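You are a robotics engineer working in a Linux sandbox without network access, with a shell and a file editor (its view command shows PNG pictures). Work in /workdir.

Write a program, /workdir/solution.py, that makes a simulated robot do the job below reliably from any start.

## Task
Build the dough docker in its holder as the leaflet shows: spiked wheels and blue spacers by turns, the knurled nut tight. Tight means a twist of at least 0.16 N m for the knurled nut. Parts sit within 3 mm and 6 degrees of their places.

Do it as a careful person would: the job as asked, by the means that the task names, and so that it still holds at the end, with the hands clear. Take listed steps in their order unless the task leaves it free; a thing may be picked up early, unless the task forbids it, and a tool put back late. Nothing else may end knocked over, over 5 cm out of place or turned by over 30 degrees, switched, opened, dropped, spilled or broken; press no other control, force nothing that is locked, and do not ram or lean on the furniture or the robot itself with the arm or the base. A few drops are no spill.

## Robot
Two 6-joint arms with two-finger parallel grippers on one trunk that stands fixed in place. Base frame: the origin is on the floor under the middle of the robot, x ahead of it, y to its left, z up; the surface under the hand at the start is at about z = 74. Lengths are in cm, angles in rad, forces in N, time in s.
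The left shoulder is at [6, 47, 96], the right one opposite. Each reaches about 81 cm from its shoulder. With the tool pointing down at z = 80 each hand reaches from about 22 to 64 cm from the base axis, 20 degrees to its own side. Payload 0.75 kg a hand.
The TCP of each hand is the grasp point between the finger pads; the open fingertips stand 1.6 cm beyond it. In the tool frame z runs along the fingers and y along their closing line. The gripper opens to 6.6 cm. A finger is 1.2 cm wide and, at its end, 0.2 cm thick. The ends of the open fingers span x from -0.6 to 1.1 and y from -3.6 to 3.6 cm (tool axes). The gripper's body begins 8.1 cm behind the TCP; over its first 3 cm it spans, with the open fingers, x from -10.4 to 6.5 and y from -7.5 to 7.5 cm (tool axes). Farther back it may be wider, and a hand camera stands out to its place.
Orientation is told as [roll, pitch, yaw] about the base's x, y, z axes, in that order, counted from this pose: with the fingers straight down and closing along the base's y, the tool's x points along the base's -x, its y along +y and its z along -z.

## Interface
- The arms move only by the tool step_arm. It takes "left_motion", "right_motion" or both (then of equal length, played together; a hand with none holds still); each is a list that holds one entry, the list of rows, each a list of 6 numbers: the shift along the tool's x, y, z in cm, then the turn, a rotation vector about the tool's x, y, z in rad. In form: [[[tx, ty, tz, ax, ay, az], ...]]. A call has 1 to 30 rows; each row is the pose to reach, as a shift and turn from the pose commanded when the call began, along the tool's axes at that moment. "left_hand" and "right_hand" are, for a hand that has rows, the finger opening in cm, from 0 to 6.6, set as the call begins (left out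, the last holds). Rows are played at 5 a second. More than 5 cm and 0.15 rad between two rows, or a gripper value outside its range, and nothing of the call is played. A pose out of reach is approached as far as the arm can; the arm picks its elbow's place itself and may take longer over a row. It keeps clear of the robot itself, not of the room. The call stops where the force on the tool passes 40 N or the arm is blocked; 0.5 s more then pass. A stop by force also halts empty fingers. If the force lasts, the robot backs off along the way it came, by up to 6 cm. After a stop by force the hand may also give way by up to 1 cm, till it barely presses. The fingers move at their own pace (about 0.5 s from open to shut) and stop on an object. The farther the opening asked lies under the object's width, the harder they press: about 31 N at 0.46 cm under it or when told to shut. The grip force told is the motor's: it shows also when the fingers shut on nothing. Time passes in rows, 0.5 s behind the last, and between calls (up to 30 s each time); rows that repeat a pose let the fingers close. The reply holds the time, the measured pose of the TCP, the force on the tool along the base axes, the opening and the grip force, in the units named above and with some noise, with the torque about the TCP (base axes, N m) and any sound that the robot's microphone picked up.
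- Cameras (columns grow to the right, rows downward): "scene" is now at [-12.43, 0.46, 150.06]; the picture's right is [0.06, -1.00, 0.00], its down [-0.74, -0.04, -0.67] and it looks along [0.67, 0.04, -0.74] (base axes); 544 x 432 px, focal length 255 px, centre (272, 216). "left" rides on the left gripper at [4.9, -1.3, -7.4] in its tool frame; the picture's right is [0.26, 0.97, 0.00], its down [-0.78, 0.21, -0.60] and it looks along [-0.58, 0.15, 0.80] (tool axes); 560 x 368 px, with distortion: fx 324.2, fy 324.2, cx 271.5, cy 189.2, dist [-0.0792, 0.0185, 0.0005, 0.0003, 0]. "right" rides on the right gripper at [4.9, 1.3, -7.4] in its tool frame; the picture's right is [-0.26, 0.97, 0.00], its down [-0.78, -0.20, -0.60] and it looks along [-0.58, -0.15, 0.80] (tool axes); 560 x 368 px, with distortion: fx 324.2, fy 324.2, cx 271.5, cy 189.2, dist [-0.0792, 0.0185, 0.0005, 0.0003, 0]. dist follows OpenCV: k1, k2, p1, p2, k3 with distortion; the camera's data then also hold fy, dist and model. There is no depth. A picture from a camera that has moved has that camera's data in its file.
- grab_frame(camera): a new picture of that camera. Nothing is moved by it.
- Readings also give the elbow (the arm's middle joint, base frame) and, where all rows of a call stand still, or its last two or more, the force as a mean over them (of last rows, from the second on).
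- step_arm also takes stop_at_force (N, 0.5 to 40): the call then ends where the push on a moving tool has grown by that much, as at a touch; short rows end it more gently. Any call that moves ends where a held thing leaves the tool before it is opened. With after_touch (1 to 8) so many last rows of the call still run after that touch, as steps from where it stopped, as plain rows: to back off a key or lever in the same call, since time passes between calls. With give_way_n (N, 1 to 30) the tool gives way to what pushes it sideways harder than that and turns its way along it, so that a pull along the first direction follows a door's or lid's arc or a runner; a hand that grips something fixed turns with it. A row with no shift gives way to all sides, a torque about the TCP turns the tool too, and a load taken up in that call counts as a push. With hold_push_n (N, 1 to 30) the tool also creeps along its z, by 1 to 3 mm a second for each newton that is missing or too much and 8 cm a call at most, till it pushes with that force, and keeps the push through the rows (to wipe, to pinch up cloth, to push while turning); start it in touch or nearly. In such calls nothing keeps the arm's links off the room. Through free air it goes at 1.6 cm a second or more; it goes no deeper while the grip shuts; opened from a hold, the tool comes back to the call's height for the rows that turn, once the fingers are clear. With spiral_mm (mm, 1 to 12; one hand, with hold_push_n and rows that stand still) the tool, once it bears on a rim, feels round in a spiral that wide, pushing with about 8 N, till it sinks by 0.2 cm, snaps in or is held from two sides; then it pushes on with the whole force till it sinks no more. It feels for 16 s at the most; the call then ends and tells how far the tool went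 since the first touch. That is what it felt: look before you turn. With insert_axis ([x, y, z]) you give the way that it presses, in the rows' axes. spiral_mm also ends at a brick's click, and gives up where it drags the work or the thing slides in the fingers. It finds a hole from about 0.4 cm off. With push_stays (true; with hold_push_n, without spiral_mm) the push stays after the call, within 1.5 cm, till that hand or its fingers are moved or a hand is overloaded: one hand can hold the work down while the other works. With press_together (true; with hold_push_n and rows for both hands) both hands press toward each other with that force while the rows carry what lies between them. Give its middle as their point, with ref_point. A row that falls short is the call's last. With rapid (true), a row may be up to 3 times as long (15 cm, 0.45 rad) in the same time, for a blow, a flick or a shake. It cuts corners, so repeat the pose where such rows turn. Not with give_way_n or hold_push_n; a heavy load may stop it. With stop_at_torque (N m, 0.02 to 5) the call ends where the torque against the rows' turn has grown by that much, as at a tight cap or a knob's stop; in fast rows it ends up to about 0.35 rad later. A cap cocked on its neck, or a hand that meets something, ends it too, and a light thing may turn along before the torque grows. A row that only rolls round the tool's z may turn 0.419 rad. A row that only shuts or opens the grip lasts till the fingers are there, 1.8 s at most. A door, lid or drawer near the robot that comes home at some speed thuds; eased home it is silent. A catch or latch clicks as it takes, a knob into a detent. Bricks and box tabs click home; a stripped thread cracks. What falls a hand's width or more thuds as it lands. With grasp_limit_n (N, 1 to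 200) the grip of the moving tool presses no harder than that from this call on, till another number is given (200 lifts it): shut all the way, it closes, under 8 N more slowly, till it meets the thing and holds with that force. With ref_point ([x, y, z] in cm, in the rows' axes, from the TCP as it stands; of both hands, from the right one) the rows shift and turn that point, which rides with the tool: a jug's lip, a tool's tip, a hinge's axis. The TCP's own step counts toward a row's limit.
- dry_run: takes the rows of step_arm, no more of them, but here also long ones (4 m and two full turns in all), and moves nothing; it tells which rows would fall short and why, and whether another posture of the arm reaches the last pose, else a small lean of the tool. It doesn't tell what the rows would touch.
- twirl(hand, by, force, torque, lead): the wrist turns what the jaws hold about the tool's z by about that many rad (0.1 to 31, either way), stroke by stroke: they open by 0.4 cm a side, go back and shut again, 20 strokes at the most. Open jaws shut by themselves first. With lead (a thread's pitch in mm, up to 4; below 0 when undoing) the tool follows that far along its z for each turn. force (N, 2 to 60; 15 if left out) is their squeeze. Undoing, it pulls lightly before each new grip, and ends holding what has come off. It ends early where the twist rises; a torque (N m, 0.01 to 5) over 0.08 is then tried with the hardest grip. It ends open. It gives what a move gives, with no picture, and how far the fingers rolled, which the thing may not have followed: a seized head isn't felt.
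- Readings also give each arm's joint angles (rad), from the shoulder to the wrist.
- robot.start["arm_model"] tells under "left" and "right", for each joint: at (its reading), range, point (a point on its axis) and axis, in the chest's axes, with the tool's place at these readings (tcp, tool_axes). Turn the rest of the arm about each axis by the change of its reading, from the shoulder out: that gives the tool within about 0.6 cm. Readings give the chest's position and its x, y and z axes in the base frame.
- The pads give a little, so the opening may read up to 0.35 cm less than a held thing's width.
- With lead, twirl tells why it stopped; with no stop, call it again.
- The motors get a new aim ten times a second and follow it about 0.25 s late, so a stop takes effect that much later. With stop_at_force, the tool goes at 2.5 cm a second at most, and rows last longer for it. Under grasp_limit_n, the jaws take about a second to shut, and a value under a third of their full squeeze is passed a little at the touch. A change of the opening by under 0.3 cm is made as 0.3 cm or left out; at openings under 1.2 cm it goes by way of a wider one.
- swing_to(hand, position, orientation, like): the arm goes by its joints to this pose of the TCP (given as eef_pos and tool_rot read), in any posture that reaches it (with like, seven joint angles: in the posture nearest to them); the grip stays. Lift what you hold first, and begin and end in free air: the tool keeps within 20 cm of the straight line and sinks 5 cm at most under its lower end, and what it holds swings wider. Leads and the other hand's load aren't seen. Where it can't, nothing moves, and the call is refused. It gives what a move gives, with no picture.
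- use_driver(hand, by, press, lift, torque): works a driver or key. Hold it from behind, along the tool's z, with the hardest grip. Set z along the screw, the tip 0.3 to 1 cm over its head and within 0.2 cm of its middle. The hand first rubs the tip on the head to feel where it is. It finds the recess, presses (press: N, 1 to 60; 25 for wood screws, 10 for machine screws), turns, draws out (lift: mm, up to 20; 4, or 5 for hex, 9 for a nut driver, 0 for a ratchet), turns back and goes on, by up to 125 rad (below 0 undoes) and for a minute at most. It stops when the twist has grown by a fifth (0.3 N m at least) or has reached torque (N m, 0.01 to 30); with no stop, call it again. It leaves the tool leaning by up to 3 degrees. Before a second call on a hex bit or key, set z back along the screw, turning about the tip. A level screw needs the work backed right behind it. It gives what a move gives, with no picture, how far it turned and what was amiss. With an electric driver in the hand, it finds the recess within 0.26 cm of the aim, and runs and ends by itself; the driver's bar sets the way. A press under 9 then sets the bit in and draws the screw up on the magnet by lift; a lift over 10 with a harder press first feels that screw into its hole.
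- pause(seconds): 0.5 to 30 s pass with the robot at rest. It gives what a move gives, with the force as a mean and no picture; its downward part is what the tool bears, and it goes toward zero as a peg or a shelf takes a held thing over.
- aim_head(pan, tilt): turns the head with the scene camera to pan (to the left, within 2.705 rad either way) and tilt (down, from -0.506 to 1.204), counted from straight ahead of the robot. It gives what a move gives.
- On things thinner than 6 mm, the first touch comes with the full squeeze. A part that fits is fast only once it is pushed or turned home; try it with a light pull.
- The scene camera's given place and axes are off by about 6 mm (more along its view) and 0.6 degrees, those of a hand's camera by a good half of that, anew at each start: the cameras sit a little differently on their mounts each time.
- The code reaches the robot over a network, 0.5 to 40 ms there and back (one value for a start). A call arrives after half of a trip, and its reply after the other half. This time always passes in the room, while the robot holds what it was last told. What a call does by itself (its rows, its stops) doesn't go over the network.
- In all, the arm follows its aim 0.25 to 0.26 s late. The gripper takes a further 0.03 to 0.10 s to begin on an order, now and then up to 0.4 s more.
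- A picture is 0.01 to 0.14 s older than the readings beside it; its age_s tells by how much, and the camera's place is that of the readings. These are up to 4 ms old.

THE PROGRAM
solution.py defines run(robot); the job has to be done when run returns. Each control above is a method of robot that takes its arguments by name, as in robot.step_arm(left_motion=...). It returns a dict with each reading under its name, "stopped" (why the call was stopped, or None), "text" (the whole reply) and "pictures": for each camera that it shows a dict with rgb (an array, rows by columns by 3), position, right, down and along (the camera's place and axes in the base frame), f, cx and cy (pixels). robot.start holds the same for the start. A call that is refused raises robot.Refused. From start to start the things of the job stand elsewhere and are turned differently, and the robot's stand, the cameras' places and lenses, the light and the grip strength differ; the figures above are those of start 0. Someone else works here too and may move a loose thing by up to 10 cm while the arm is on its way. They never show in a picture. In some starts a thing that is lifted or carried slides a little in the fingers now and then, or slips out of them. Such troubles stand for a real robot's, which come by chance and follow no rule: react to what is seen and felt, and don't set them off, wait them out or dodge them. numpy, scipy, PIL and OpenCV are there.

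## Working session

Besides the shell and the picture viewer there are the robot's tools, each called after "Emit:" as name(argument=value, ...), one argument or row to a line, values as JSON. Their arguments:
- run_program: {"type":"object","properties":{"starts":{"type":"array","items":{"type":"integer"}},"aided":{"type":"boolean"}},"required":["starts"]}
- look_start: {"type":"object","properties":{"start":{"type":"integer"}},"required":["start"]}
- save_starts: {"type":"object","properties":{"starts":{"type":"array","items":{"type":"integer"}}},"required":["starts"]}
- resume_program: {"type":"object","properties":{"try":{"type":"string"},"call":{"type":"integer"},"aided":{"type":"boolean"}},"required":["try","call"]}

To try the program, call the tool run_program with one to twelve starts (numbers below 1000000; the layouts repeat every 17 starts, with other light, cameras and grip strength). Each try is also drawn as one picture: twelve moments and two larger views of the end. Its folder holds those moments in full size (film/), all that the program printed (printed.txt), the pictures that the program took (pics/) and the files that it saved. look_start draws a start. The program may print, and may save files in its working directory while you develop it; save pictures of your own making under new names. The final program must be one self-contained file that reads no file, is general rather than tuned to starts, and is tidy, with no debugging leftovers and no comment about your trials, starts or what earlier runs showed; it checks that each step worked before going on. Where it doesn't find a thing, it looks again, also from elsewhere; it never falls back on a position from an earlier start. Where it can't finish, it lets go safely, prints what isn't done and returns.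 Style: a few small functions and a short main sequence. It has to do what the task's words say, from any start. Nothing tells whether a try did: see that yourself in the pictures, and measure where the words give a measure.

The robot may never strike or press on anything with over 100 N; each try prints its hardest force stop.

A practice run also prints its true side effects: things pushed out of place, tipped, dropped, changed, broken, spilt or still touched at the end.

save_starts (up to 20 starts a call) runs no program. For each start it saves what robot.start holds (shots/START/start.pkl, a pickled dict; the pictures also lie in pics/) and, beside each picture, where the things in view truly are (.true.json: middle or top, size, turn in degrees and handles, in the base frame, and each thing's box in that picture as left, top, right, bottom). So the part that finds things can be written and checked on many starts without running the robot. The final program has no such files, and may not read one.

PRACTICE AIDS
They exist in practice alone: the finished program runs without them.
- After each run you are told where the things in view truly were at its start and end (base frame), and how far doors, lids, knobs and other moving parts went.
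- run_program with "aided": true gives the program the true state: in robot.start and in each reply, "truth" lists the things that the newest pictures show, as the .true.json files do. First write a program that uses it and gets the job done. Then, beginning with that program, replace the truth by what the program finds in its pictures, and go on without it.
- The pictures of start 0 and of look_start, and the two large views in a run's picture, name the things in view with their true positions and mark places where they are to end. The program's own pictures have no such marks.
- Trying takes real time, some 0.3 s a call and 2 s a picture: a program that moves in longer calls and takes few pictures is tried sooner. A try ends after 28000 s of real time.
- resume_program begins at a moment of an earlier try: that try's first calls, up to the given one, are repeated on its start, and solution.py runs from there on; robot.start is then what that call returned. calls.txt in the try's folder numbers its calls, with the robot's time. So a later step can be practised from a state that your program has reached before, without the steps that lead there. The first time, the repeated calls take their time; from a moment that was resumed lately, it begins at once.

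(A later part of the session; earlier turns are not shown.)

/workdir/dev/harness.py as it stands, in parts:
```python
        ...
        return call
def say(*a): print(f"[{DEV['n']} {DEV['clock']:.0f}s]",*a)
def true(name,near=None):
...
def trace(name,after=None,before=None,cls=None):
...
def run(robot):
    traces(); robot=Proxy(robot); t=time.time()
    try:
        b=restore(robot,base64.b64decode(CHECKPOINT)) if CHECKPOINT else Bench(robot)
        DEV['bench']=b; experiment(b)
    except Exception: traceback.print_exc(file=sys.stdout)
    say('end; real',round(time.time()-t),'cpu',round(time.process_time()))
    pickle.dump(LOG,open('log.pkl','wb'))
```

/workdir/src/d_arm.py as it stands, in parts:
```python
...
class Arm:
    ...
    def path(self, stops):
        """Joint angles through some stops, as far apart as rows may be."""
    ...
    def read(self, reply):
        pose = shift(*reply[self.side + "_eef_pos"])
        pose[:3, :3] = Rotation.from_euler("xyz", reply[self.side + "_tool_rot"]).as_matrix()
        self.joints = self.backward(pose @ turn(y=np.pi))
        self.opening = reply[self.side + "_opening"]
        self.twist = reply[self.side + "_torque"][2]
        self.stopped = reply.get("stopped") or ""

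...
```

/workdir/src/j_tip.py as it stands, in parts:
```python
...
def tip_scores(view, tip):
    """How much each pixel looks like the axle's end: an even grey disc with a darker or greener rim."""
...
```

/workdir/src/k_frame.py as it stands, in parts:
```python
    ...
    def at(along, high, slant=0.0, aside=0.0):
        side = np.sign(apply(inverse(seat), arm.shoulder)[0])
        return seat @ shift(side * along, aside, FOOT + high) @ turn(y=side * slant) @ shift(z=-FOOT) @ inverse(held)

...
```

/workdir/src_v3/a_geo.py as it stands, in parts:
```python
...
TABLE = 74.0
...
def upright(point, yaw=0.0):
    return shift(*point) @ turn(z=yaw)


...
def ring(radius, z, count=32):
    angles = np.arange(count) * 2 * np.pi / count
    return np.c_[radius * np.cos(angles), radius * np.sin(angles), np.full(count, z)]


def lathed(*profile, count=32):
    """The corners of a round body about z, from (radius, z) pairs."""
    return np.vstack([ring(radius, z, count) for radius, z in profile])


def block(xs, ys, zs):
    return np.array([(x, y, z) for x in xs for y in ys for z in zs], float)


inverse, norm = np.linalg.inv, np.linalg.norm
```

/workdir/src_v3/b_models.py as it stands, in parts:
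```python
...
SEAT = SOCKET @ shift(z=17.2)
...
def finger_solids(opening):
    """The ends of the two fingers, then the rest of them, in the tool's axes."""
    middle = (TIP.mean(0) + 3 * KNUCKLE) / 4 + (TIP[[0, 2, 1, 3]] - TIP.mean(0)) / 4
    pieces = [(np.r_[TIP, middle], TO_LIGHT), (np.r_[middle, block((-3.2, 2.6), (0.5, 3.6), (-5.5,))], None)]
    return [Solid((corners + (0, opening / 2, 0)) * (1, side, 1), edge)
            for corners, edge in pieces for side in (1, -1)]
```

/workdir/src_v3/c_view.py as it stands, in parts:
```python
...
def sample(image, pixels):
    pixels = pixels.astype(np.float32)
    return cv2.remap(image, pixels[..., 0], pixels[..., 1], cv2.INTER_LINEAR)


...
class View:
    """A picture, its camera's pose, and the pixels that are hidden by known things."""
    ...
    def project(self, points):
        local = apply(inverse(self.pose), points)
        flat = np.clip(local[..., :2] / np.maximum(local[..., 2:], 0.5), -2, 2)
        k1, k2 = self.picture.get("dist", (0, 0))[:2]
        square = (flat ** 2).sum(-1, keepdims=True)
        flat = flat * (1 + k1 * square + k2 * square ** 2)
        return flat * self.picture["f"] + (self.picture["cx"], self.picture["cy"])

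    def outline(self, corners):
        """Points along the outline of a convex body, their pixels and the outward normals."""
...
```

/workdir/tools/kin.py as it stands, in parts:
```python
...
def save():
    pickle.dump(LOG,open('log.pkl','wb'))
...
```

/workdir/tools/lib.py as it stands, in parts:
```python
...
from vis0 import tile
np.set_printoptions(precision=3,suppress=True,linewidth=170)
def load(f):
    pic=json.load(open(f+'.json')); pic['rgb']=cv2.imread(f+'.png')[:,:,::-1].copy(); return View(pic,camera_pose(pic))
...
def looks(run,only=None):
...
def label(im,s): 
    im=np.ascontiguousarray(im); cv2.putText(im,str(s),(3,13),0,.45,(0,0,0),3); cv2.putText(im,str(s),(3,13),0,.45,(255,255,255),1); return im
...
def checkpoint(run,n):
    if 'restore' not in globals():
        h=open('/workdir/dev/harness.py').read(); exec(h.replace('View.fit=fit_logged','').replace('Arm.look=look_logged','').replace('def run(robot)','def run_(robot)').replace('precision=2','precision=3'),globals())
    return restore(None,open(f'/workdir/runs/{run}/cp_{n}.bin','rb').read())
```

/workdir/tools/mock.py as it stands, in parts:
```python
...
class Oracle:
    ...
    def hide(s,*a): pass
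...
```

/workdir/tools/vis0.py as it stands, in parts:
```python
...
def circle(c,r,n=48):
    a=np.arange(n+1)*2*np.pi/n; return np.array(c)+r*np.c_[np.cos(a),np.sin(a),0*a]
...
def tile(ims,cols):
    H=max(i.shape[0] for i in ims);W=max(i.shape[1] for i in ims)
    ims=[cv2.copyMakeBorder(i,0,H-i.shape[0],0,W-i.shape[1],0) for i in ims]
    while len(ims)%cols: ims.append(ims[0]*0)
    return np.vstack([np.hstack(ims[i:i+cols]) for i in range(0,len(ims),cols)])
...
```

```bash
cd /workdir && python3 - <<'EOF'
import re
s=open('dev/harness.py').read()
s=s.replace('''def say(*a): print(f"[{DEV['n']} {DEV['clock']:.0f}s]",*a)''','''import builtins
TRACE=open('trace.txt','w')
def say(*a):
    builtins.print(f"[{DEV['n']} {DEV['clock']:.0f}s]",*a,file=TRACE,flush=True)''')
s=s.replace("except Exception: traceback.print_exc(file=sys.stdout)","except Exception as e: traceback.print_exc(file=TRACE); builtins.print('ERROR',repr(e))")
s=s.replace("say('end; real',round(time.time()-t),'cpu',round(time.process_time()))","say('end; real',round(time.time()-t),'cpu',round(time.process_time())); builtins.print('setbacks',DEV.get('setbacks',0))")
open('dev/harness.py','w').write(s)
EOF
cat > tools/p.sh <<'EOF'
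#!/bin/bash
# p.sh run [width] : the trace without tracebacks
f=/workdir/runs/$1/trace.txt; [ -f $f ] || f=/workdir/runs/$1/printed.txt
grep "^\[" $f | cut -c1-${2:-200}
EOF
for s in 0 3 4 5 6 8 9 10 12 13 14 15; do echo -n "$s: "; grep find_tip runs/038_start$s/printed.txt | awk '{printf "%s ",$NF}'; echo; done; cat tools/t8.py | head -50; ls runs/038_start8
```

```text
0: 0.92 0.8 0.74 0.83 0.84 0.76 0.83 0.74 0.75 0.84 0.7 0.63 0.77 0.73 
3: 0.89 0.87 0.92 0.89 0.93 0.92 0.94 0.92 0.86 0.68 0.78 0.59 
4: 0.89 0.93 0.9 0.85 0.84 0.89 0.87 0.84 0.89 0.76 0.79 0.64 0.69 0.6 0.71 
5: 0.83 0.87 0.82 0.86 0.89 0.9 0.89 0.69 0.77 0.86 0.72 0.35 0.58 
6: 0.89 0.86 0.88 0.82 0.86 0.85 0.86 0.83 0.85 0.89 0.9 0.8 0.8 
8: 0.62 0.56 0.59 0.61 0.64 0.68 0.65 0.62 0.41 0.57 0.67 0.46 0.58 0.54 0.66 
9: 0.47 0.42 0.46 0.59 
10: 0.94 0.88 0.87 0.73 0.91 0.87 0.85 0.91 0.82 0.92 0.77 0.92 0.64 0.55 0.67 
12: 0.83 0.88 0.9 0.89 0.92 0.84 0.87 0.93 0.9 0.81 0.81 0.73 0.8 0.73 
13: 0.74 0.93 0.93 0.92 0.92 0.91 0.91 0.94 0.89 0.81 0.75 
14: 0.66 0.58 0.53 0.92 0.86 0.6 0.92 0.88 0.91 0.94 0.5 0.86 0.54 0.78 0.6 0.79 
15: 0.88 0.91 0.91 0.86 0.92 0.93 0.87 0.88 0.87 
exec(open('/workdir/tools/lib.py').read())
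import re
out=pickle.load(open('runs/037_start4/dry.pkl','rb')); b=Bench(Fake(start(4))); rows={}
far=np.array([[0,0,500,1.]])
for side,y,lean,yaw,xs,t in out:
    m=re.search(r'\(row (\d+): ([^;]*);',t); arm=getattr(b,side)
    if not m: k=30; why='ok'
    else: k=int(m.group(1))-1; why=m.group(2)
    if k==0 or ('body' not in why and why!='ok'): s=f'{np.degrees(yaw):.0f}:({k} {why[:8]})'
    else:
        x=xs[min(k,29)]+.25; p=table_grip(np.array([x,y,TABLE]),yaw,lean)
        B=arm.balls(arm.joints_for(p),6.6)
        s=f'{np.degrees(yaw):.0f}:{x:.1f}/{b.clearance(B,[ROBOT_BASE],far):.1f}'
    rows.setdefault((side,lean),[]).append(s)
for k,v in rows.items(): print(k,' '.join(v))
L=log('035_start1'); 
for e in L:
    if e[0]=='call' and e[1] in (604,605): print(e[4]['left_eef_pos'],e[4]['left_tool_rot'],e[4]['left_joint angles'])
calls.txt
cp_109.bin
cp_128.bin
cp_149.bin
cp_171.bin
cp_206.bin
cp_231.bin
cp_252.bin
cp_277.bin
cp_29.bin
cp_307.bin
cp_329.bin
cp_360.bin
cp_88.bin
film
film.png
log.pkl
pics
printed.txt
solution.py
```

```bash
cd /workdir && cat > tools/tips.py <<'EOF'
exec(open('/workdir/tools/lib.py').read())
import re
def pairs(run):
    f=f'/workdir/runs/{run}/trace.txt'; f=f if os.path.exists(f) else f'/workdir/runs/{run}/printed.txt'
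    rows=[]
    for l in open(f):
        m=re.match(r'\[(\d+) .*find_tip \[(.*?)\] off \[(.*?)\] score (\S+)',l)
        if m: rows.append((int(m[1]),np.array(m[2].split(),float),np.array(m[3].split(),float),float(m[4])))
    V=looks(run,{n-k for n,*_ in rows for k in (0,2,3)})
    for n,tip,off,score in rows:
        yield n,[V[n-2] if n-2 in V else V[n-3],V[n]],tip,tip-off,score
def crop(v,p,r=24,sc=4):
    u=v.project(p); M=np.array([[sc,0,sc*(r-u[0])],[0,sc,sc*(r-u[1])]])
    im=cv2.warpAffine(v.picture['rgb'][:,:,::-1],M,(2*r*sc,2*r*sc),flags=cv2.INTER_CUBIC)
    for q in v.project(p+ring(.29,0,8)): cv2.circle(im,tuple(int(x) for x in (q-u+r)*sc),1,(0,0,255),-1)
    return im[::-1,::-1]
if __name__=='__main__':
    ims=[]
    for a in sys.argv[1:]:
        run,_,ns=a.partition(':')
        for n,vs,tip,guess,score in pairs(run):
            if ns and str(n) not in ns.split(','): continue
            ims+=[label(crop(v,tip),f'{run[9:]}:{n} {score}') for v in vs]
    cv2.imwrite('/workdir/v/a.png',tile(ims,8))
EOF
python3 tools/tips.py 038_start8:288,341,350,372 038_start9 038_start14:135,291,321,351 038_start5:306,317 038_start10:367,387; grep find_tip runs/038_start9/printed.txt
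```

```text
[56 136s]   find_tip [ 31.8   10.81 104.68] off [-2.3   1.68  1.1 ] score 0.47
[69 168s]   find_tip [40.4   9.69 97.66] off [ 0.46 -0.14  0.34] score 0.42
[93 214s]   find_tip [32.61  8.2  97.39] off [-1.16 -0.69  0.63] score 0.46
[104 239s]   find_tip [41.43  9.15 98.25] off [ 1.5  -0.28  1.19] score 0.59
```

View /workdir/v/a.png

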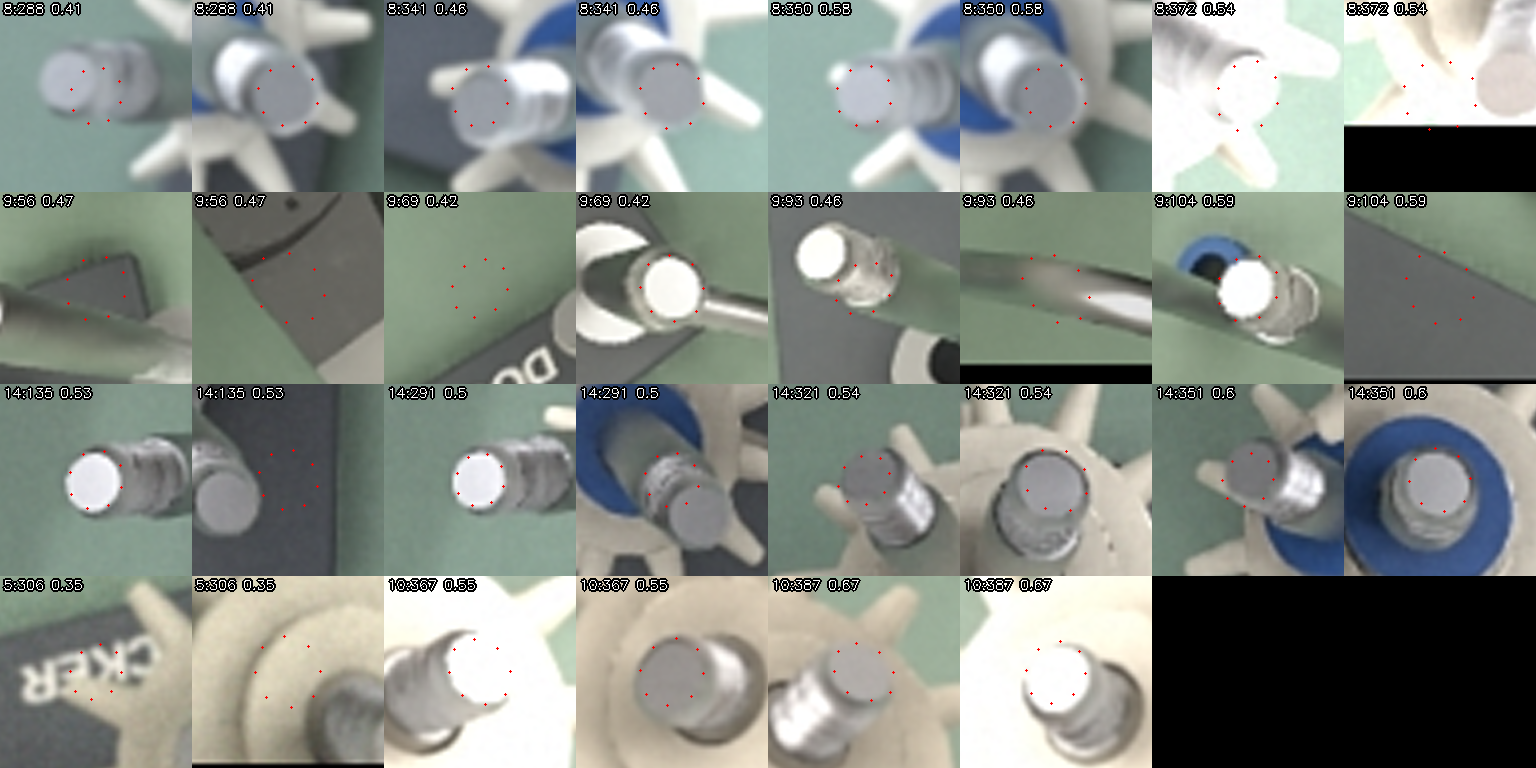

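```bash
cd /workdir && cat > tools/t9.py <<'EOF'
exec(open('/workdir/tools/tips.py').read().split("if __name__")[0])
def true_tip(v):
    H=[t for t in v.truth if 'holder' in t['name']]; F=[t for t in v.truth if 'frame' in t['name']]
    if not H or not F or F[0]['centre'][2]>83.4: return None
    return (upright((*H[0]['centre'][:2],TABLE),np.radians(H[0]['yaw']))@SEAT)[:3,3],F[0]['tilt']
for run in sys.argv[1:]:
    print(run)
    for n,vs,tip,guess,score in pairs(run):
        t=true_tip(vs[0]) or true_tip(vs[1])
        if t is None: continue
        s=f'{n} {vs[0].side[0]} lean {np.arccos(-vs[0].tcp[2,2]):.2f} z {tip[2]-91.2:5.2f} {score:.2f} tilt {t[1]}'
        for v in vs:
            sc=tip_scores(v,t[0]); g=np.linspace(-1.8,1.8,121); P=t[0]+block(g,g,[0]).reshape(121,-1,3); f=sample(sc,v.project(P)); p=P.reshape(-1,3)[f.argmax()]
            s+=f' | {np.round(p-t[0],2)[:2]} {f.max():.2f} q {np.round(v.joints,2)}'
        print(s)
EOF
sed -i 's/np.set_printoptions(precision=3/np.set_printoptions(precision=2/' tools/lib.py; python3 tools/t9.py 038_start14 038_start8 038_start5
```

```text
038_start14
124 l lean 0.40 z  0.90 0.58 tilt 0 | [ 0.63 -0.36] 0.92 q [-0.69  0.46  1.32 -0.36  1.16 -2.19] | [ 0.54 -0.66] 0.87 q [-0.84  0.26  1.61 -0.34  1.02 -2.31]
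135 l lean 0.45 z  0.65 0.53 tilt 0 | [ 0.66 -0.36] 0.90 q [-0.67  0.44  1.37 -0.41  1.1  -2.15] | [ 0.57 -0.69] 0.85 q [-0.82  0.23  1.67 -0.39  0.96 -2.26]
144 l lean 0.46 z -0.09 0.92 tilt 0 | [ 0.3  -0.63] 0.90 q [-1.04  0.24  1.68  0.39  0.99  2.12] | [ 0.33 -0.69] 0.93 q [-1.14  0.47  1.31  0.38  1.15  2.09]
166 r lean 0.46 z -0.08 0.86 tilt 1 | [ 0.96 -0.81] 0.91 q [ 1.06  0.4   1.42 -0.26  0.91 -2.49] | [ 0.87 -0.81] 0.95 q [ 1.21  0.63  1.04 -0.27  1.1  -2.4 ]
188 l lean 0.44 z  0.80 0.60 tilt 1 | [ 0.78 -0.51] 0.93 q [-0.66  0.44  1.37 -0.42  1.12 -2.14] | [ 0.75 -0.78] 0.89 q [-0.82  0.24  1.67 -0.39  0.96 -2.27]
203 l lean 0.46 z -0.13 0.92 tilt 0 | [ 0.3  -0.75] 0.89 q [-1.    0.21  1.72  0.36  0.93  2.15] | [ 0.27 -0.84] 0.93 q [-1.14  0.43  1.36  0.37  1.11  2.07]
224 l lean 0.46 z -0.19 0.88 tilt 0 | [ 0.33 -0.66] 0.85 q [-1.01  0.21  1.7   0.36  0.96  2.15] | [ 0.24 -0.81] 0.92 q [-1.14  0.47  1.32  0.36  1.14  2.08]
246 l lean 0.46 z -0.21 0.91 tilt 0 | [ 0.3  -0.66] 0.92 q [-1.02  0.23  1.69  0.38  0.98  2.14] | [ 0.27 -0.81] 0.90 q [-1.14  0.48  1.3   0.36  1.16  2.09]
269 r lean 0.46 z -0.13 0.94 tilt 0 | [ 0.81 -0.99] 0.95 q [0.82 0.65 1.01 0.38 1.14 2.28] | [ 0.75 -0.96] 0.93 q [0.97 0.42 1.37 0.35 0.95 2.38]
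291 l lean 0.44 z -0.70 0.50 tilt 0 | [ 0.63 -0.57] 0.89 q [-0.66  0.45  1.34 -0.41  1.14 -2.14] | [ 0.54 -0.93] 0.83 q [-0.83  0.22  1.67 -0.4   0.96 -2.26]
300 l lean 0.46 z -0.09 0.86 tilt 0 | [ 0.33 -0.84] 0.91 q [-1.02  0.23  1.68  0.37  0.98  2.14] | [ 0.24 -0.93] 0.84 q [-1.14  0.47  1.3   0.37  1.16  2.1 ]
321 l lean 0.02 z  0.02 0.54 tilt 0 | [ 0.18 -0.78] 0.70 q [-0.91  0.45  1.22 -0.03  1.5   1.93] | [ 0.33 -0.69] 0.64 q [-0.96  0.65  0.91 -0.02  1.44  1.88]
330 l lean 0.20 z -0.13 0.78 tilt 0 | [ 0.27 -0.78] 0.93 q [-0.96  0.66  0.88 -0.02  1.45 -0.75] | [ 0.18 -0.69] 0.73 q [-0.81  0.6   0.98 -0.03  1.6  -0.62]
351 l lean 0.20 z -0.05 0.60 tilt 0 | [ 0.09 -0.81] 0.70 q [-1.04  0.45  1.24  0.18  1.49  1.5 ] | [ 0.21 -0.69] 0.86 q [-1.03  0.66  0.92  0.2   1.44  1.51]
373 r lean 0.29 z -0.02 0.79 tilt 0 | [ 0.69 -0.87] 0.72 q [ 1.    0.63  0.98  0.26  1.32 -0.89] | [ 0.69 -0.87] 0.91 q [ 0.87  0.73  0.8   0.32  1.22 -1.03]
038_start8
128 l lean 0.40 z  0.04 0.56 tilt 0 | [0.9  0.96] 0.63 q [-0.9   0.21  1.68  0.33  0.98  2.38] | [ 0.45 -0.42] 0.63 q [-1.05  0.44  1.35  0.36  1.13  2.27]
139 l lean 0.46 z -0.04 0.59 tilt 0 | [0.81 1.2 ] 0.57 q [-0.91  0.21  1.73  0.41  0.92  2.31] | [ 0.39 -0.51] 0.61 q [-1.08  0.42  1.4   0.42  1.1   2.19]
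161 l lean 0.21 z  0.06 0.61 tilt 0 | [ 0.45 -0.48] 0.50 q [-0.84  0.32  1.46  0.15  1.22  2.57] | [ 0.39 -0.45] 0.75 q [-0.99  0.54  1.11  0.17  1.37  2.42]
196 l lean 0.46 z -0.07 0.64 tilt 0 | [ 0.6 -0.6] 0.89 q [-0.6   0.5   1.27 -0.39  1.19 -2.01] | [ 0.57 -0.81] 0.65 q [-0.75  0.27  1.63 -0.38  1.02 -2.1 ]
217 l lean 0.47 z -0.10 0.68 tilt 0 | [ 0.6 -0.6] 0.74 q [-0.63  0.37  1.46 -0.31  1.01 -2.28] | [ 0.63 -0.72] 0.70 q [-0.82  0.24  1.68 -0.25  0.88 -2.47]
242 l lean 0.45 z -0.14 0.65 tilt 0 | [ 0.6  -0.57] 0.91 q [-0.6   0.51  1.26 -0.37  1.18 -2.  ] | [ 0.57 -0.72] 0.66 q [-0.74  0.24  1.65 -0.36  1.   -2.1 ]
263 l lean 0.46 z -0.04 0.62 tilt 0 | [ 0.54 -0.6 ] 0.71 q [-0.64  0.38  1.46 -0.31  1.01 -2.29] | [ 0.57 -0.69] 0.60 q [-0.82  0.24  1.68 -0.25  0.88 -2.47]
288 l lean 0.44 z -0.62 0.41 tilt 0 | [ 0.63 -0.54] 0.88 q [-0.6   0.5   1.27 -0.36  1.19 -2.02] | [ 0.54 -0.69] 0.63 q [-0.74  0.26  1.63 -0.36  1.02 -2.1 ]
297 l lean 0.46 z  0.25 0.57 tilt 0 | [-0.24  0.57] 0.61 q [-1.01  0.25  1.65  0.49  1.08  1.98] | [ 0.51 -0.66] 0.78 q [-1.09  0.55  1.18  0.46  1.27  1.98]
319 r lean 0.53 z  0.47 0.67 tilt 0 | [ 0.48 -0.93] 0.85 q [0.82 0.81 0.8  0.37 1.13 2.25] | [ 1.53 -1.23] 0.61 q [0.97 0.64 1.04 0.3  1.1  2.42]
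341 l lean 0.45 z  0.25 0.46 tilt 0 | [-1.41  0.81] 0.57 q [-1.    0.26  1.66  0.48  1.07  1.98] | [ 0.54 -0.81] 0.61 q [-1.09  0.55  1.18  0.47  1.27  1.97]
350 l lean 0.44 z -0.02 0.58 tilt 0 | [ 0.63 -0.6 ] 0.82 q [-0.6   0.48  1.31 -0.37  1.18 -1.99] | [0.15 0.75] 0.42 q [-0.73  0.23  1.67 -0.37  1.01 -2.08]
372 r lean 0.63 z  0.90 0.54 tilt 0 | [-0.78 -1.56] 0.71 q [0.82 0.63 1.2  0.44 0.78 2.4 ] | [-1.65  0.  ] 0.74 q [1.   0.5  1.39 0.34 0.66 2.6 ]
381 r lean 0.65 z  0.78 0.66 tilt 0 | [ 0.75 -0.21] 0.74 q [ 1.1   0.51  1.38 -0.49  0.73 -2.33] | [ 0.93 -0.96] 0.70 q [ 1.23  0.73  0.98 -0.49  0.94 -2.28]
038_start5
105 l lean 0.41 z -0.08 0.87 tilt 0 | [-0.75 -0.06] 0.90 q [-0.6   0.39  1.44 -0.24  0.97 -2.25] | [-0.81  0.  ] 0.86 q [-0.79  0.22  1.68 -0.18  0.86 -2.44]
116 l lean 0.44 z -0.08 0.82 tilt 0 | [-0.75 -0.06] 0.88 q [-0.56  0.46  1.33 -0.34  1.09 -1.95] | [-0.81  0.06] 0.90 q [-0.7   0.23  1.67 -0.35  0.92 -2.01]
137 l lean 0.48 z -0.06 0.86 tilt 0 | [-0.69 -0.06] 0.90 q [-0.58  0.35  1.51 -0.32  0.91 -2.19] | [-0.75  0.  ] 0.93 q [-0.78  0.19  1.75 -0.26  0.78 -2.37]
158 l lean 0.45 z -0.08 0.89 tilt 0 | [-0.69 -0.06] 0.88 q [-0.56  0.47  1.32 -0.36  1.1  -1.93] | [-0.78  0.  ] 0.92 q [-0.7   0.23  1.68 -0.35  0.93 -2.01]
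179 l lean 0.45 z -0.09 0.90 tilt 0 | [-0.69 -0.06] 0.88 q [-0.56  0.47  1.34 -0.37  1.09 -1.92] | [-0.78 -0.03] 0.93 q [-0.7   0.24  1.68 -0.36  0.93 -2.  ]
200 l lean 0.43 z -0.06 0.89 tilt 0 | [-0.69 -0.12] 0.91 q [-0.57  0.46  1.34 -0.33  1.08 -1.95] | [-0.75 -0.06] 0.92 q [-0.7   0.23  1.68 -0.35  0.92 -2.01]
222 l lean 0.45 z -0.13 0.69 tilt 0 | [-0.81  0.  ] 0.77 q [-0.97  0.22  1.71  0.51  0.93  2.03] | [-0.93 -0.15] 0.85 q [-1.07  0.49  1.29  0.49  1.11  2.01]
243 l lean 0.44 z -0.08 0.77 tilt 2 | [-0.3   0.09] 0.84 q [-0.97  0.22  1.73  0.51  0.93  2.02] | [-0.45 -0.03] 0.91 q [-1.07  0.48  1.29  0.49  1.1   2.02]
264 l lean 0.66 z -0.08 0.86 tilt 4 | [0.15 0.15] 0.88 q [-1.06  0.18  1.85  0.82  0.81  1.71] | [0.06 0.06] 0.90 q [-1.15  0.45  1.45  0.75  0.98  1.76]
285 l lean 0.45 z -0.13 0.72 tilt 5 | [0.42 0.21] 0.84 q [-0.96  0.22  1.72  0.52  0.93  2.02] | [0.27 0.12] 0.86 q [-1.07  0.49  1.28  0.48  1.11  2.03]
306 l lean 0.21 z  0.38 0.35 tilt 5 | [ 1.5  -0.84] 0.58 q [-0.81  0.3   1.48  0.17  1.11  2.62] | [-0.24 -0.9 ] 0.41 q [-0.97  0.54  1.15  0.2   1.27  2.47]
315 l lean 0.22 z -0.31 0.58 tilt 5 | [ 0.48 -0.3 ] 0.48 q [-0.99  0.54  1.14  0.27  1.5   1.16] | [0.6  0.21] 0.81 q [-0.9   0.69  0.84  0.27  1.43  1.24]
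```

```bash
cd /workdir && cat > tools/tipdata.py <<'EOF'
# collects tip pairs into v/tips.pkl
exec(open('/workdir/tools/tips.py').read().split("if __name__")[0])
D=[]
for run in sys.argv[1:]:
    for n,vs,tip,guess,score in pairs(run):
        D.append(dict(run=run,n=n,tip=tip,guess=guess,score=score,views=[dict(pic=v.picture,pose=v.pose,tcp=v.tcp,opening=v.opening,side=v.side,truth=v.truth,joints=v.joints) for v in vs]))
pickle.dump(D,open('/workdir/v/tips.pkl','wb')); print(len(D))
EOF
python3 tools/tipdata.py 038_start{0,3,4,5,6,8,9,10,12,13,14,15} 035_start{1,7,11,2}
cat > tools/tiplib.py <<'EOF'
exec(open('/workdir/tools/tips.py').read().split("if __name__")[0])
D=pickle.load(open('/workdir/v/tips.pkl','rb'))
def mk(d):
    out=[]
    for e in d['views']:
        v=View(e['pic'],e['pose']); v.hide(finger_solids(e['opening']),e['tcp']); v.tcp=e['tcp']; v.truth=e['truth']; out.append(v)
    return out
EOF
python3 - <<'EOF'
exec(open('/workdir/tools/tiplib.py').read())
ims=[]
for i,d in enumerate(D):
    if d['score']<.72 and d['score']>.55 and len(ims)<48:
        ims+=[label(crop(v,d['tip'],r=24,sc=4),f"{i} {d['run'][9:]}:{d['n']} {d['score']}") for v in mk(d)]
cv2.imwrite('/workdir/v/a.png',tile(ims,8))
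EOF
```

```text
175
```

View /workdir/v/a.png

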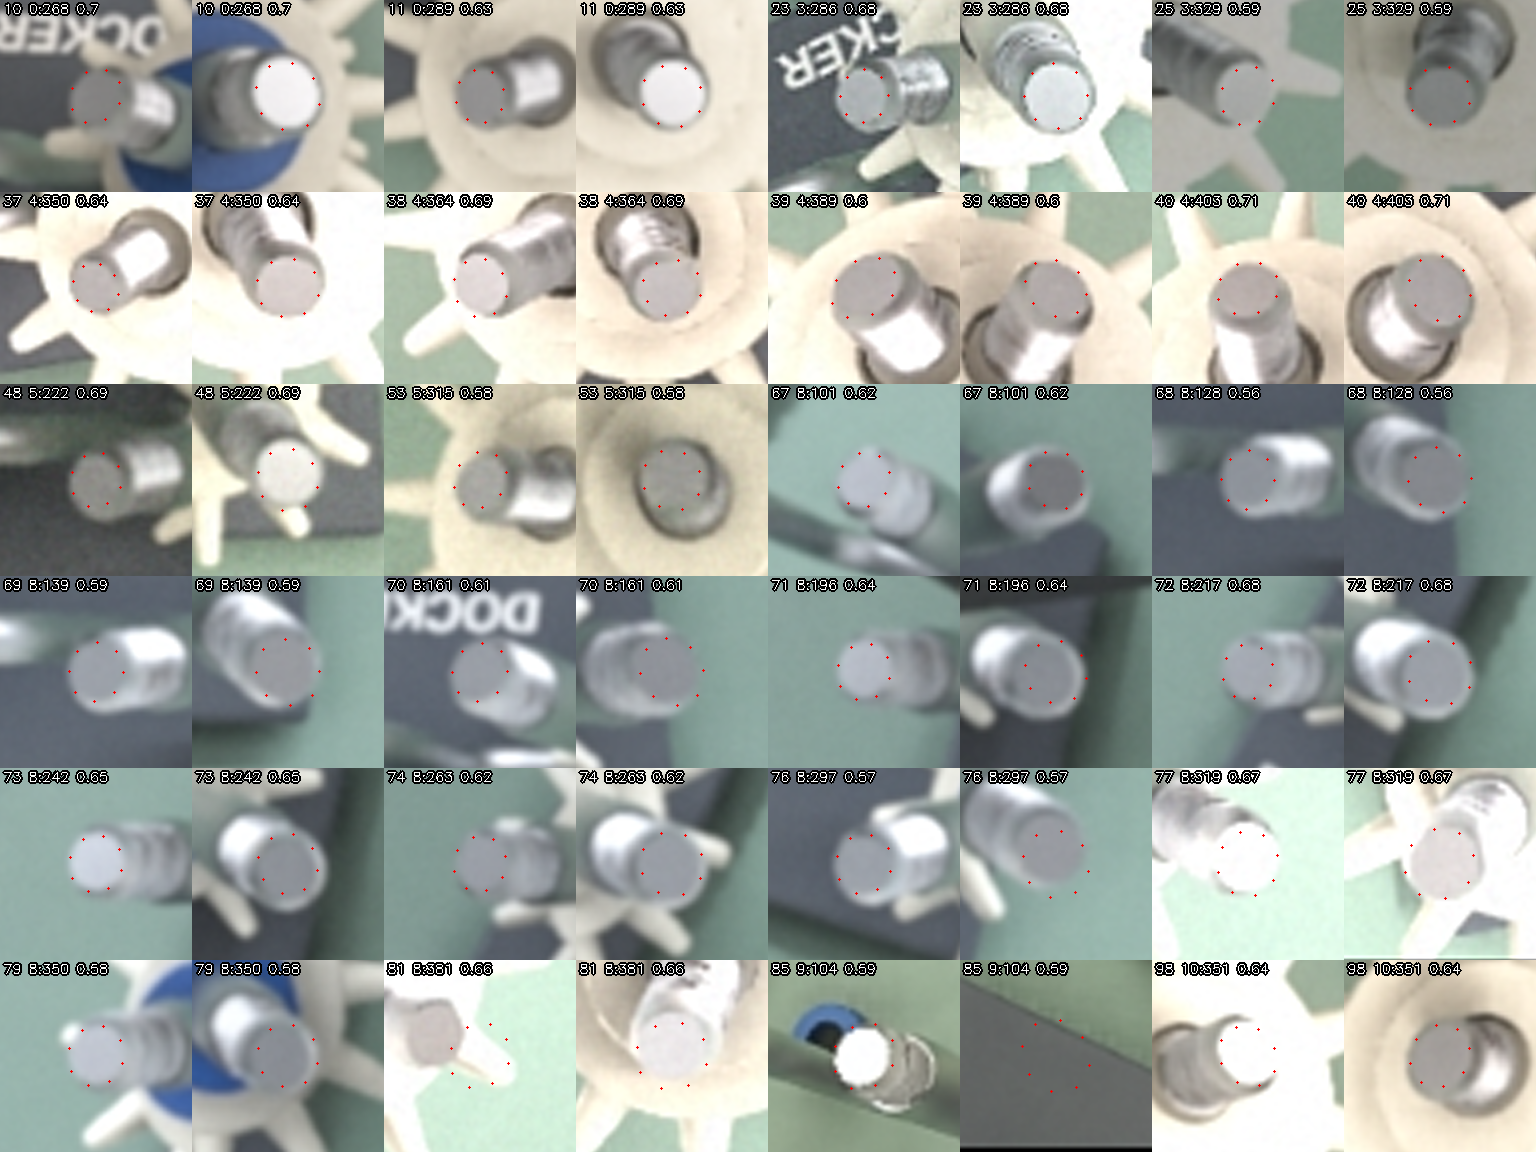

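```bash
cd /workdir && cat > tools/t10.py <<'EOF'
exec(open('/workdir/tools/tiplib.py').read())
def feats(view,tip,g0=0.012,wg=4,wb=1):
    col=view.colour*np.float32((1,wg,wb))
    slope=(cv2.Sobel(col,-1,1,0)+1j*cv2.Sobel(col,-1,0,1))/8
    power=(abs(slope)**2).sum(2)
    grain=(slope**2).sum(2)/(power+g0**2)
    c=view.project(tip); H,W=power.shape
    def mean(img,px,w=None):
        K=np.zeros((101,101),np.float32); ij=np.clip(px-c+50,0,99); i0=np.floor(ij).astype(int); f=ij-i0; w=np.ones(len(px)) if w is None else w
        for dx in (0,1):
            for dy in (0,1): np.add.at(K,(i0[:,1]+dy,i0[:,0]+dx),w*abs(1-dx-f[:,0])*abs(1-dy-f[:,1])/len(px))
        return cv2.filter2D(np.float32(img),-1,K)
    def along(corners,keep=lambda P:P[:,2]<1e9):
        P,px,n=view.outline(tip+corners); k=keep(P-tip); n2=(n[k,0]+1j*n[k,1])**2
        return mean(grain.real,px[k],n2.real)+mean(grain.imag,px[k],n2.imag)
    sil=along(lathed((.39,-1.3),(.39,-.1),(.29,0)),lambda P:P[:,2]>-1.29)
    face=along(ring(.29,0))
    inner=view.project(tip+np.r_[ring(.17,0,12),ring(.08,0,6)])
    busy=mean(power/(power+g0**2),inner)
    body=view.project(tip+np.vstack([ring(.2,z,6) for z in (0,-.4,-.8)]))
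    green=mean(view.colour[...,1],body); blue=mean(view.colour[...,2],body)
    return np.dstack([sil,face,busy,green,blue,tip_scores(view,tip)])
def peaks(view,guess,score,half=2.0):
    g=np.linspace(-half,half,int(half*60)+1); P=guess+block(g,g,[0]).reshape(len(g),-1,3); f=sample(np.float32(score*(view.hidden==0)),view.project(P))
    i=f.argmax(); p=P.reshape(-1,3)[i]; far=norm(P-p,axis=2)>.4
    return p,f.max(),f[far].max()
if __name__=='__main__':
    F=[]
    for i,d in enumerate(D):
        for k,v in enumerate(mk(d)):
            f=feats(v,d['guess']); g=np.linspace(-2.2,2.2,133); P=d['guess']+block(g,g,[0]).reshape(len(g),-1,3); px=v.project(P)
            F.append(np.dstack([sample(f[...,c].copy(),px) for c in range(6)]+[sample(np.float32(v.hidden),px)]).astype(np.float16))
    np.save('/workdir/v/F.npy',np.array(F))
EOF
time python3 tools/t10.py
cat > tools/t11.py <<'EOF'
exec(open('/workdir/tools/tiplib.py').read())
F=np.load('/workdir/v/F.npy').astype(np.float32); g=np.linspace(-2.2,2.2,133); XY=np.moveaxis(np.array(np.meshgrid(g,g,indexing='ij')),0,2)
def sc(f,w): return (w[0]*f[...,0]+w[1]*f[...,1]-w[2]*f[...,2]-w[3]*np.maximum(abs(f[...,3])-w[4],0)-w[5]*np.maximum(abs(f[...,4])-.2,0)+w[6]*f[...,5])*(f[...,6]==0)
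def best(f,w):
    s=sc(f,w); i=np.unravel_index(s.argmax(),s.shape); far=norm(XY-XY[i],axis=2)>.45
    return XY[i],s[i],s[far].max()
if __name__=='__main__':
    w=(.6,.4,.3,3,.05,1,0); R=[best(f,w) for f in F]; m=np.array([r[1]-r[2] for r in R]); s=np.array([r[1] for r in R])
    print(np.percentile(s,[0,2,5,10,50]),np.percentile(m,[0,2,5,10,50]))
    ims=[]
    for j in np.argsort(m)[:48]:
        d=D[j//2]; v=mk(d)[j%2]; ims.append(label(crop(v,d['guess']+np.r_[R[j][0],0]),f"{j} {d['run'][9:]}:{d['n']} {R[j][1]:.2f} {R[j][2]:.2f}"))
    cv2.imwrite('/workdir/v/a.png',tile(ims,8))
EOF
python3 tools/t11.py
```

```text
[0.28 0.38 0.42 0.45 0.67] [0.03 0.09 0.14 0.19 0.38]
real	1m7.793s
user	1m2.934s
sys	0m14.909s
```

View /workdir/v/a.png

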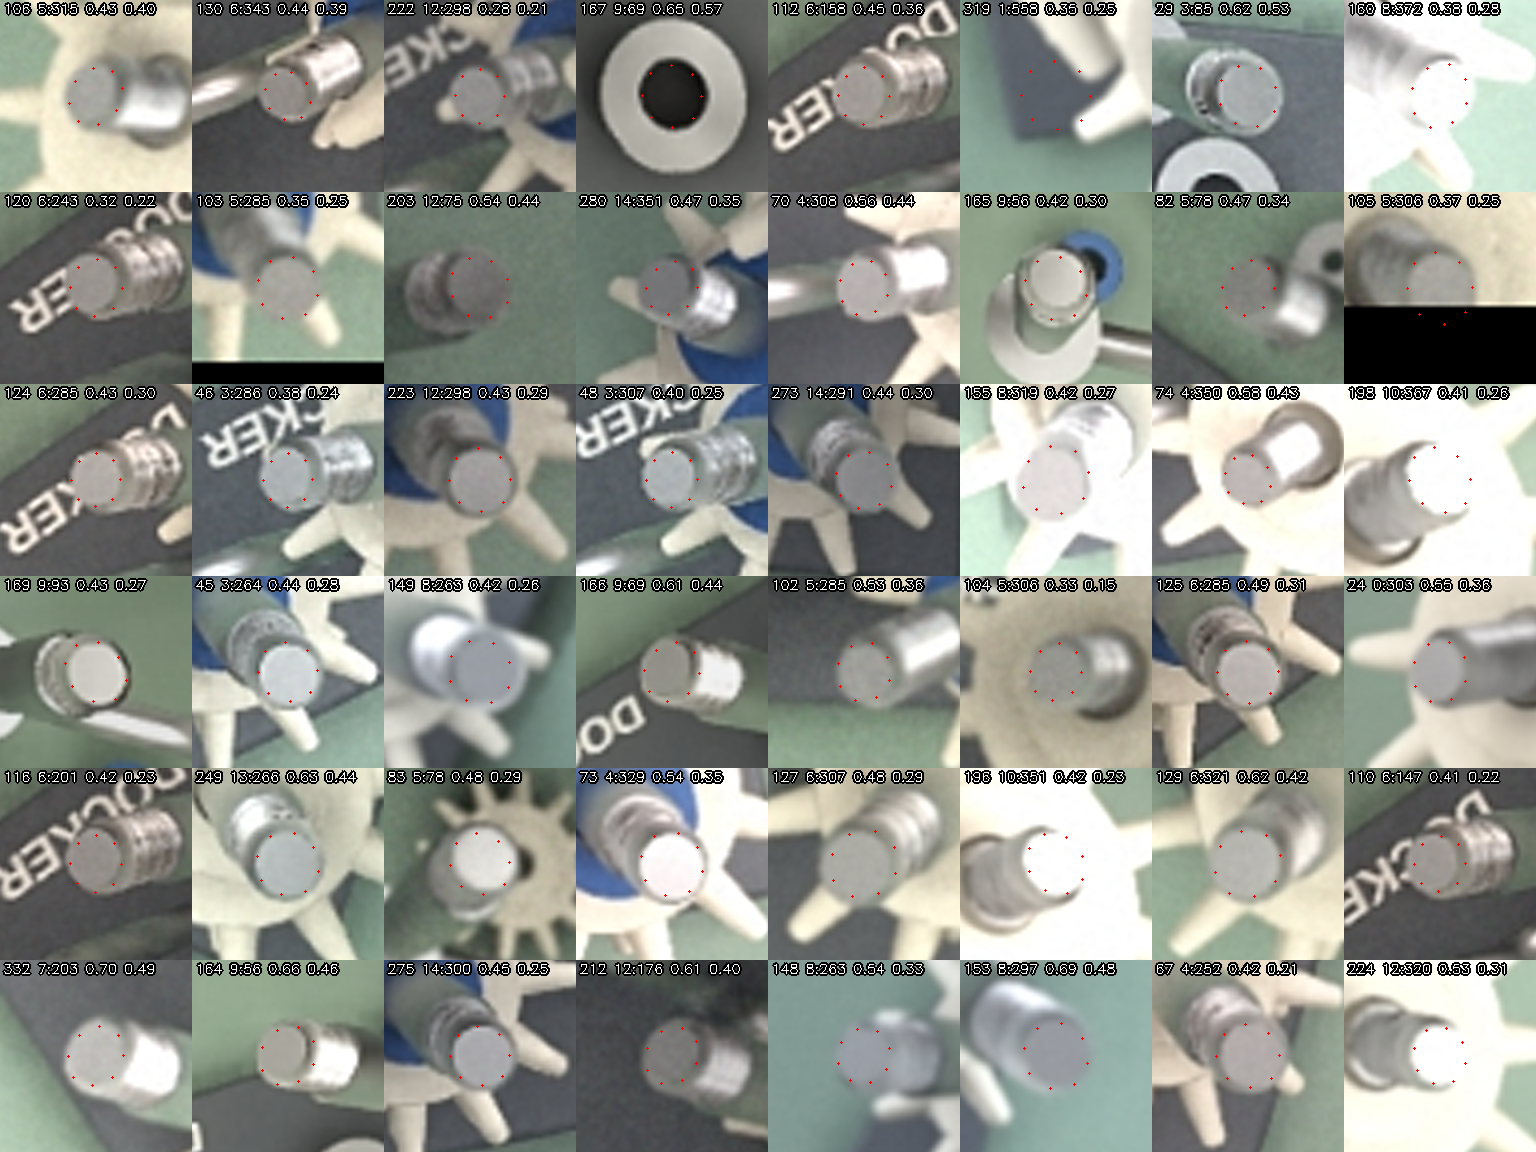

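```bash
cd /workdir && cat > tools/t12.py <<'EOF'
exec(open('/workdir/tools/t11.py').read().split("if __name__")[0])
w0=(.6,.4,.3,3,.05,1,0); L=[best(f,w0)[0] for f in F]; ok=[j for j in range(len(F)) if j not in (167,319,105)]
near=[norm(XY-L[j],axis=2)<.15 for j in range(len(F))]; far=[norm(XY-L[j],axis=2)>.45 for j in range(len(F))]
def ev(w):
    t=[];f=[]
    for j in ok:
        s=sc(F[j],w); t.append(s[near[j]].max()); f.append(s[far[j]].max())
    t=np.array(t); f=np.array(f); sd=np.median(t)-np.median(f)
    return np.percentile(t,[0,1,5,50]),np.percentile(f,[50,95,99,100]),np.percentile((t-f)/sd,[0,1,5])
for w in [w0,(.6,.4,.3,3,.05,0,0),(.6,.4,.3,0,.05,0,0),(.6,.4,0,3,.05,1,0),(.6,.4,.5,3,.05,1,0),(.5,.5,.3,3,.05,1,0),(.4,.6,.3,3,.05,1,0),(.5,.5,.3,6,.05,1,0),(.5,.5,.2,4,.03,1,0),(.5,.5,.3,3,.05,1,.3),(.5,.5,.1,3,.05,1,.6),(.8,.2,.3,3,.05,1,.6),(1,0,0,3,.05,0,.6),(1,0,0,0,.05,0,.6),(1,0,0,0,.05,0,1)]: print(w,*ev(w))
EOF
python3 tools/t12.py
```

```text
(0.6, 0.4, 0.3, 3, 0.05, 1, 0) [0.28 0.36 0.43 0.67] [0.27 0.42 0.48 0.53] [0.08 0.23 0.37]
(0.6, 0.4, 0.3, 3, 0.05, 0, 0) [0.28 0.36 0.43 0.67] [0.27 0.48 0.57 0.63] [-0.37  0.09  0.33]
(0.6, 0.4, 0.3, 0, 0.05, 0, 0) [0.28 0.36 0.43 0.67] [0.28 0.49 0.57 0.63] [-0.38  0.1   0.34]
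(0.6, 0.4, 0, 3, 0.05, 1, 0) [0.42 0.47 0.57 0.8 ] [0.49 0.64 0.71 0.8 ] [-0.37 -0.09  0.17]
(0.6, 0.4, 0.5, 3, 0.05, 1, 0) [0.16 0.25 0.33 0.58] [0.14 0.31 0.38 0.41] [0.11 0.24 0.42]
(0.5, 0.5, 0.3, 3, 0.05, 1, 0) [0.31 0.38 0.44 0.67] [0.27 0.43 0.47 0.56] [0.06 0.19 0.42]
(0.4, 0.6, 0.3, 3, 0.05, 1, 0) [0.34 0.38 0.45 0.67] [0.27 0.44 0.51 0.58] [0.03 0.13 0.43]
(0.5, 0.5, 0.3, 6, 0.05, 1, 0) [0.31 0.38 0.44 0.67] [0.27 0.43 0.47 0.56] [0.06 0.19 0.42]
(0.5, 0.5, 0.2, 4, 0.03, 1, 0) [0.37 0.42 0.49 0.71] [0.32 0.49 0.56 0.65] [0.05 0.15 0.37]
(0.5, 0.5, 0.3, 3, 0.05, 1, 0.3) [0.5  0.54 0.61 0.91] [0.36 0.56 0.66 0.74] [0.09 0.26 0.43]
(0.5, 0.5, 0.1, 3, 0.05, 1, 0.6) [0.71 0.75 0.86 1.25] [0.62 0.85 0.97 1.06] [-0.    0.17  0.39]
(0.8, 0.2, 0.3, 3, 0.05, 1, 0.6) [0.61 0.64 0.75 1.15] [0.51 0.73 0.84 0.9 ] [0.07 0.21 0.4 ]
(1, 0, 0, 3, 0.05, 0, 0.6) [0.66 0.73 0.88 1.29] [0.71 0.93 1.01 1.06] [-0.16  0.12  0.28]
(1, 0, 0, 0, 0.05, 0, 0.6) [0.66 0.73 0.88 1.29] [0.71 0.93 1.01 1.06] [-0.19  0.12  0.27]
(1, 0, 0, 0, 0.05, 0, 1) [0.74 0.9  1.12 1.61] [0.89 1.16 1.28 1.32] [-0.45  0.13  0.35]
```

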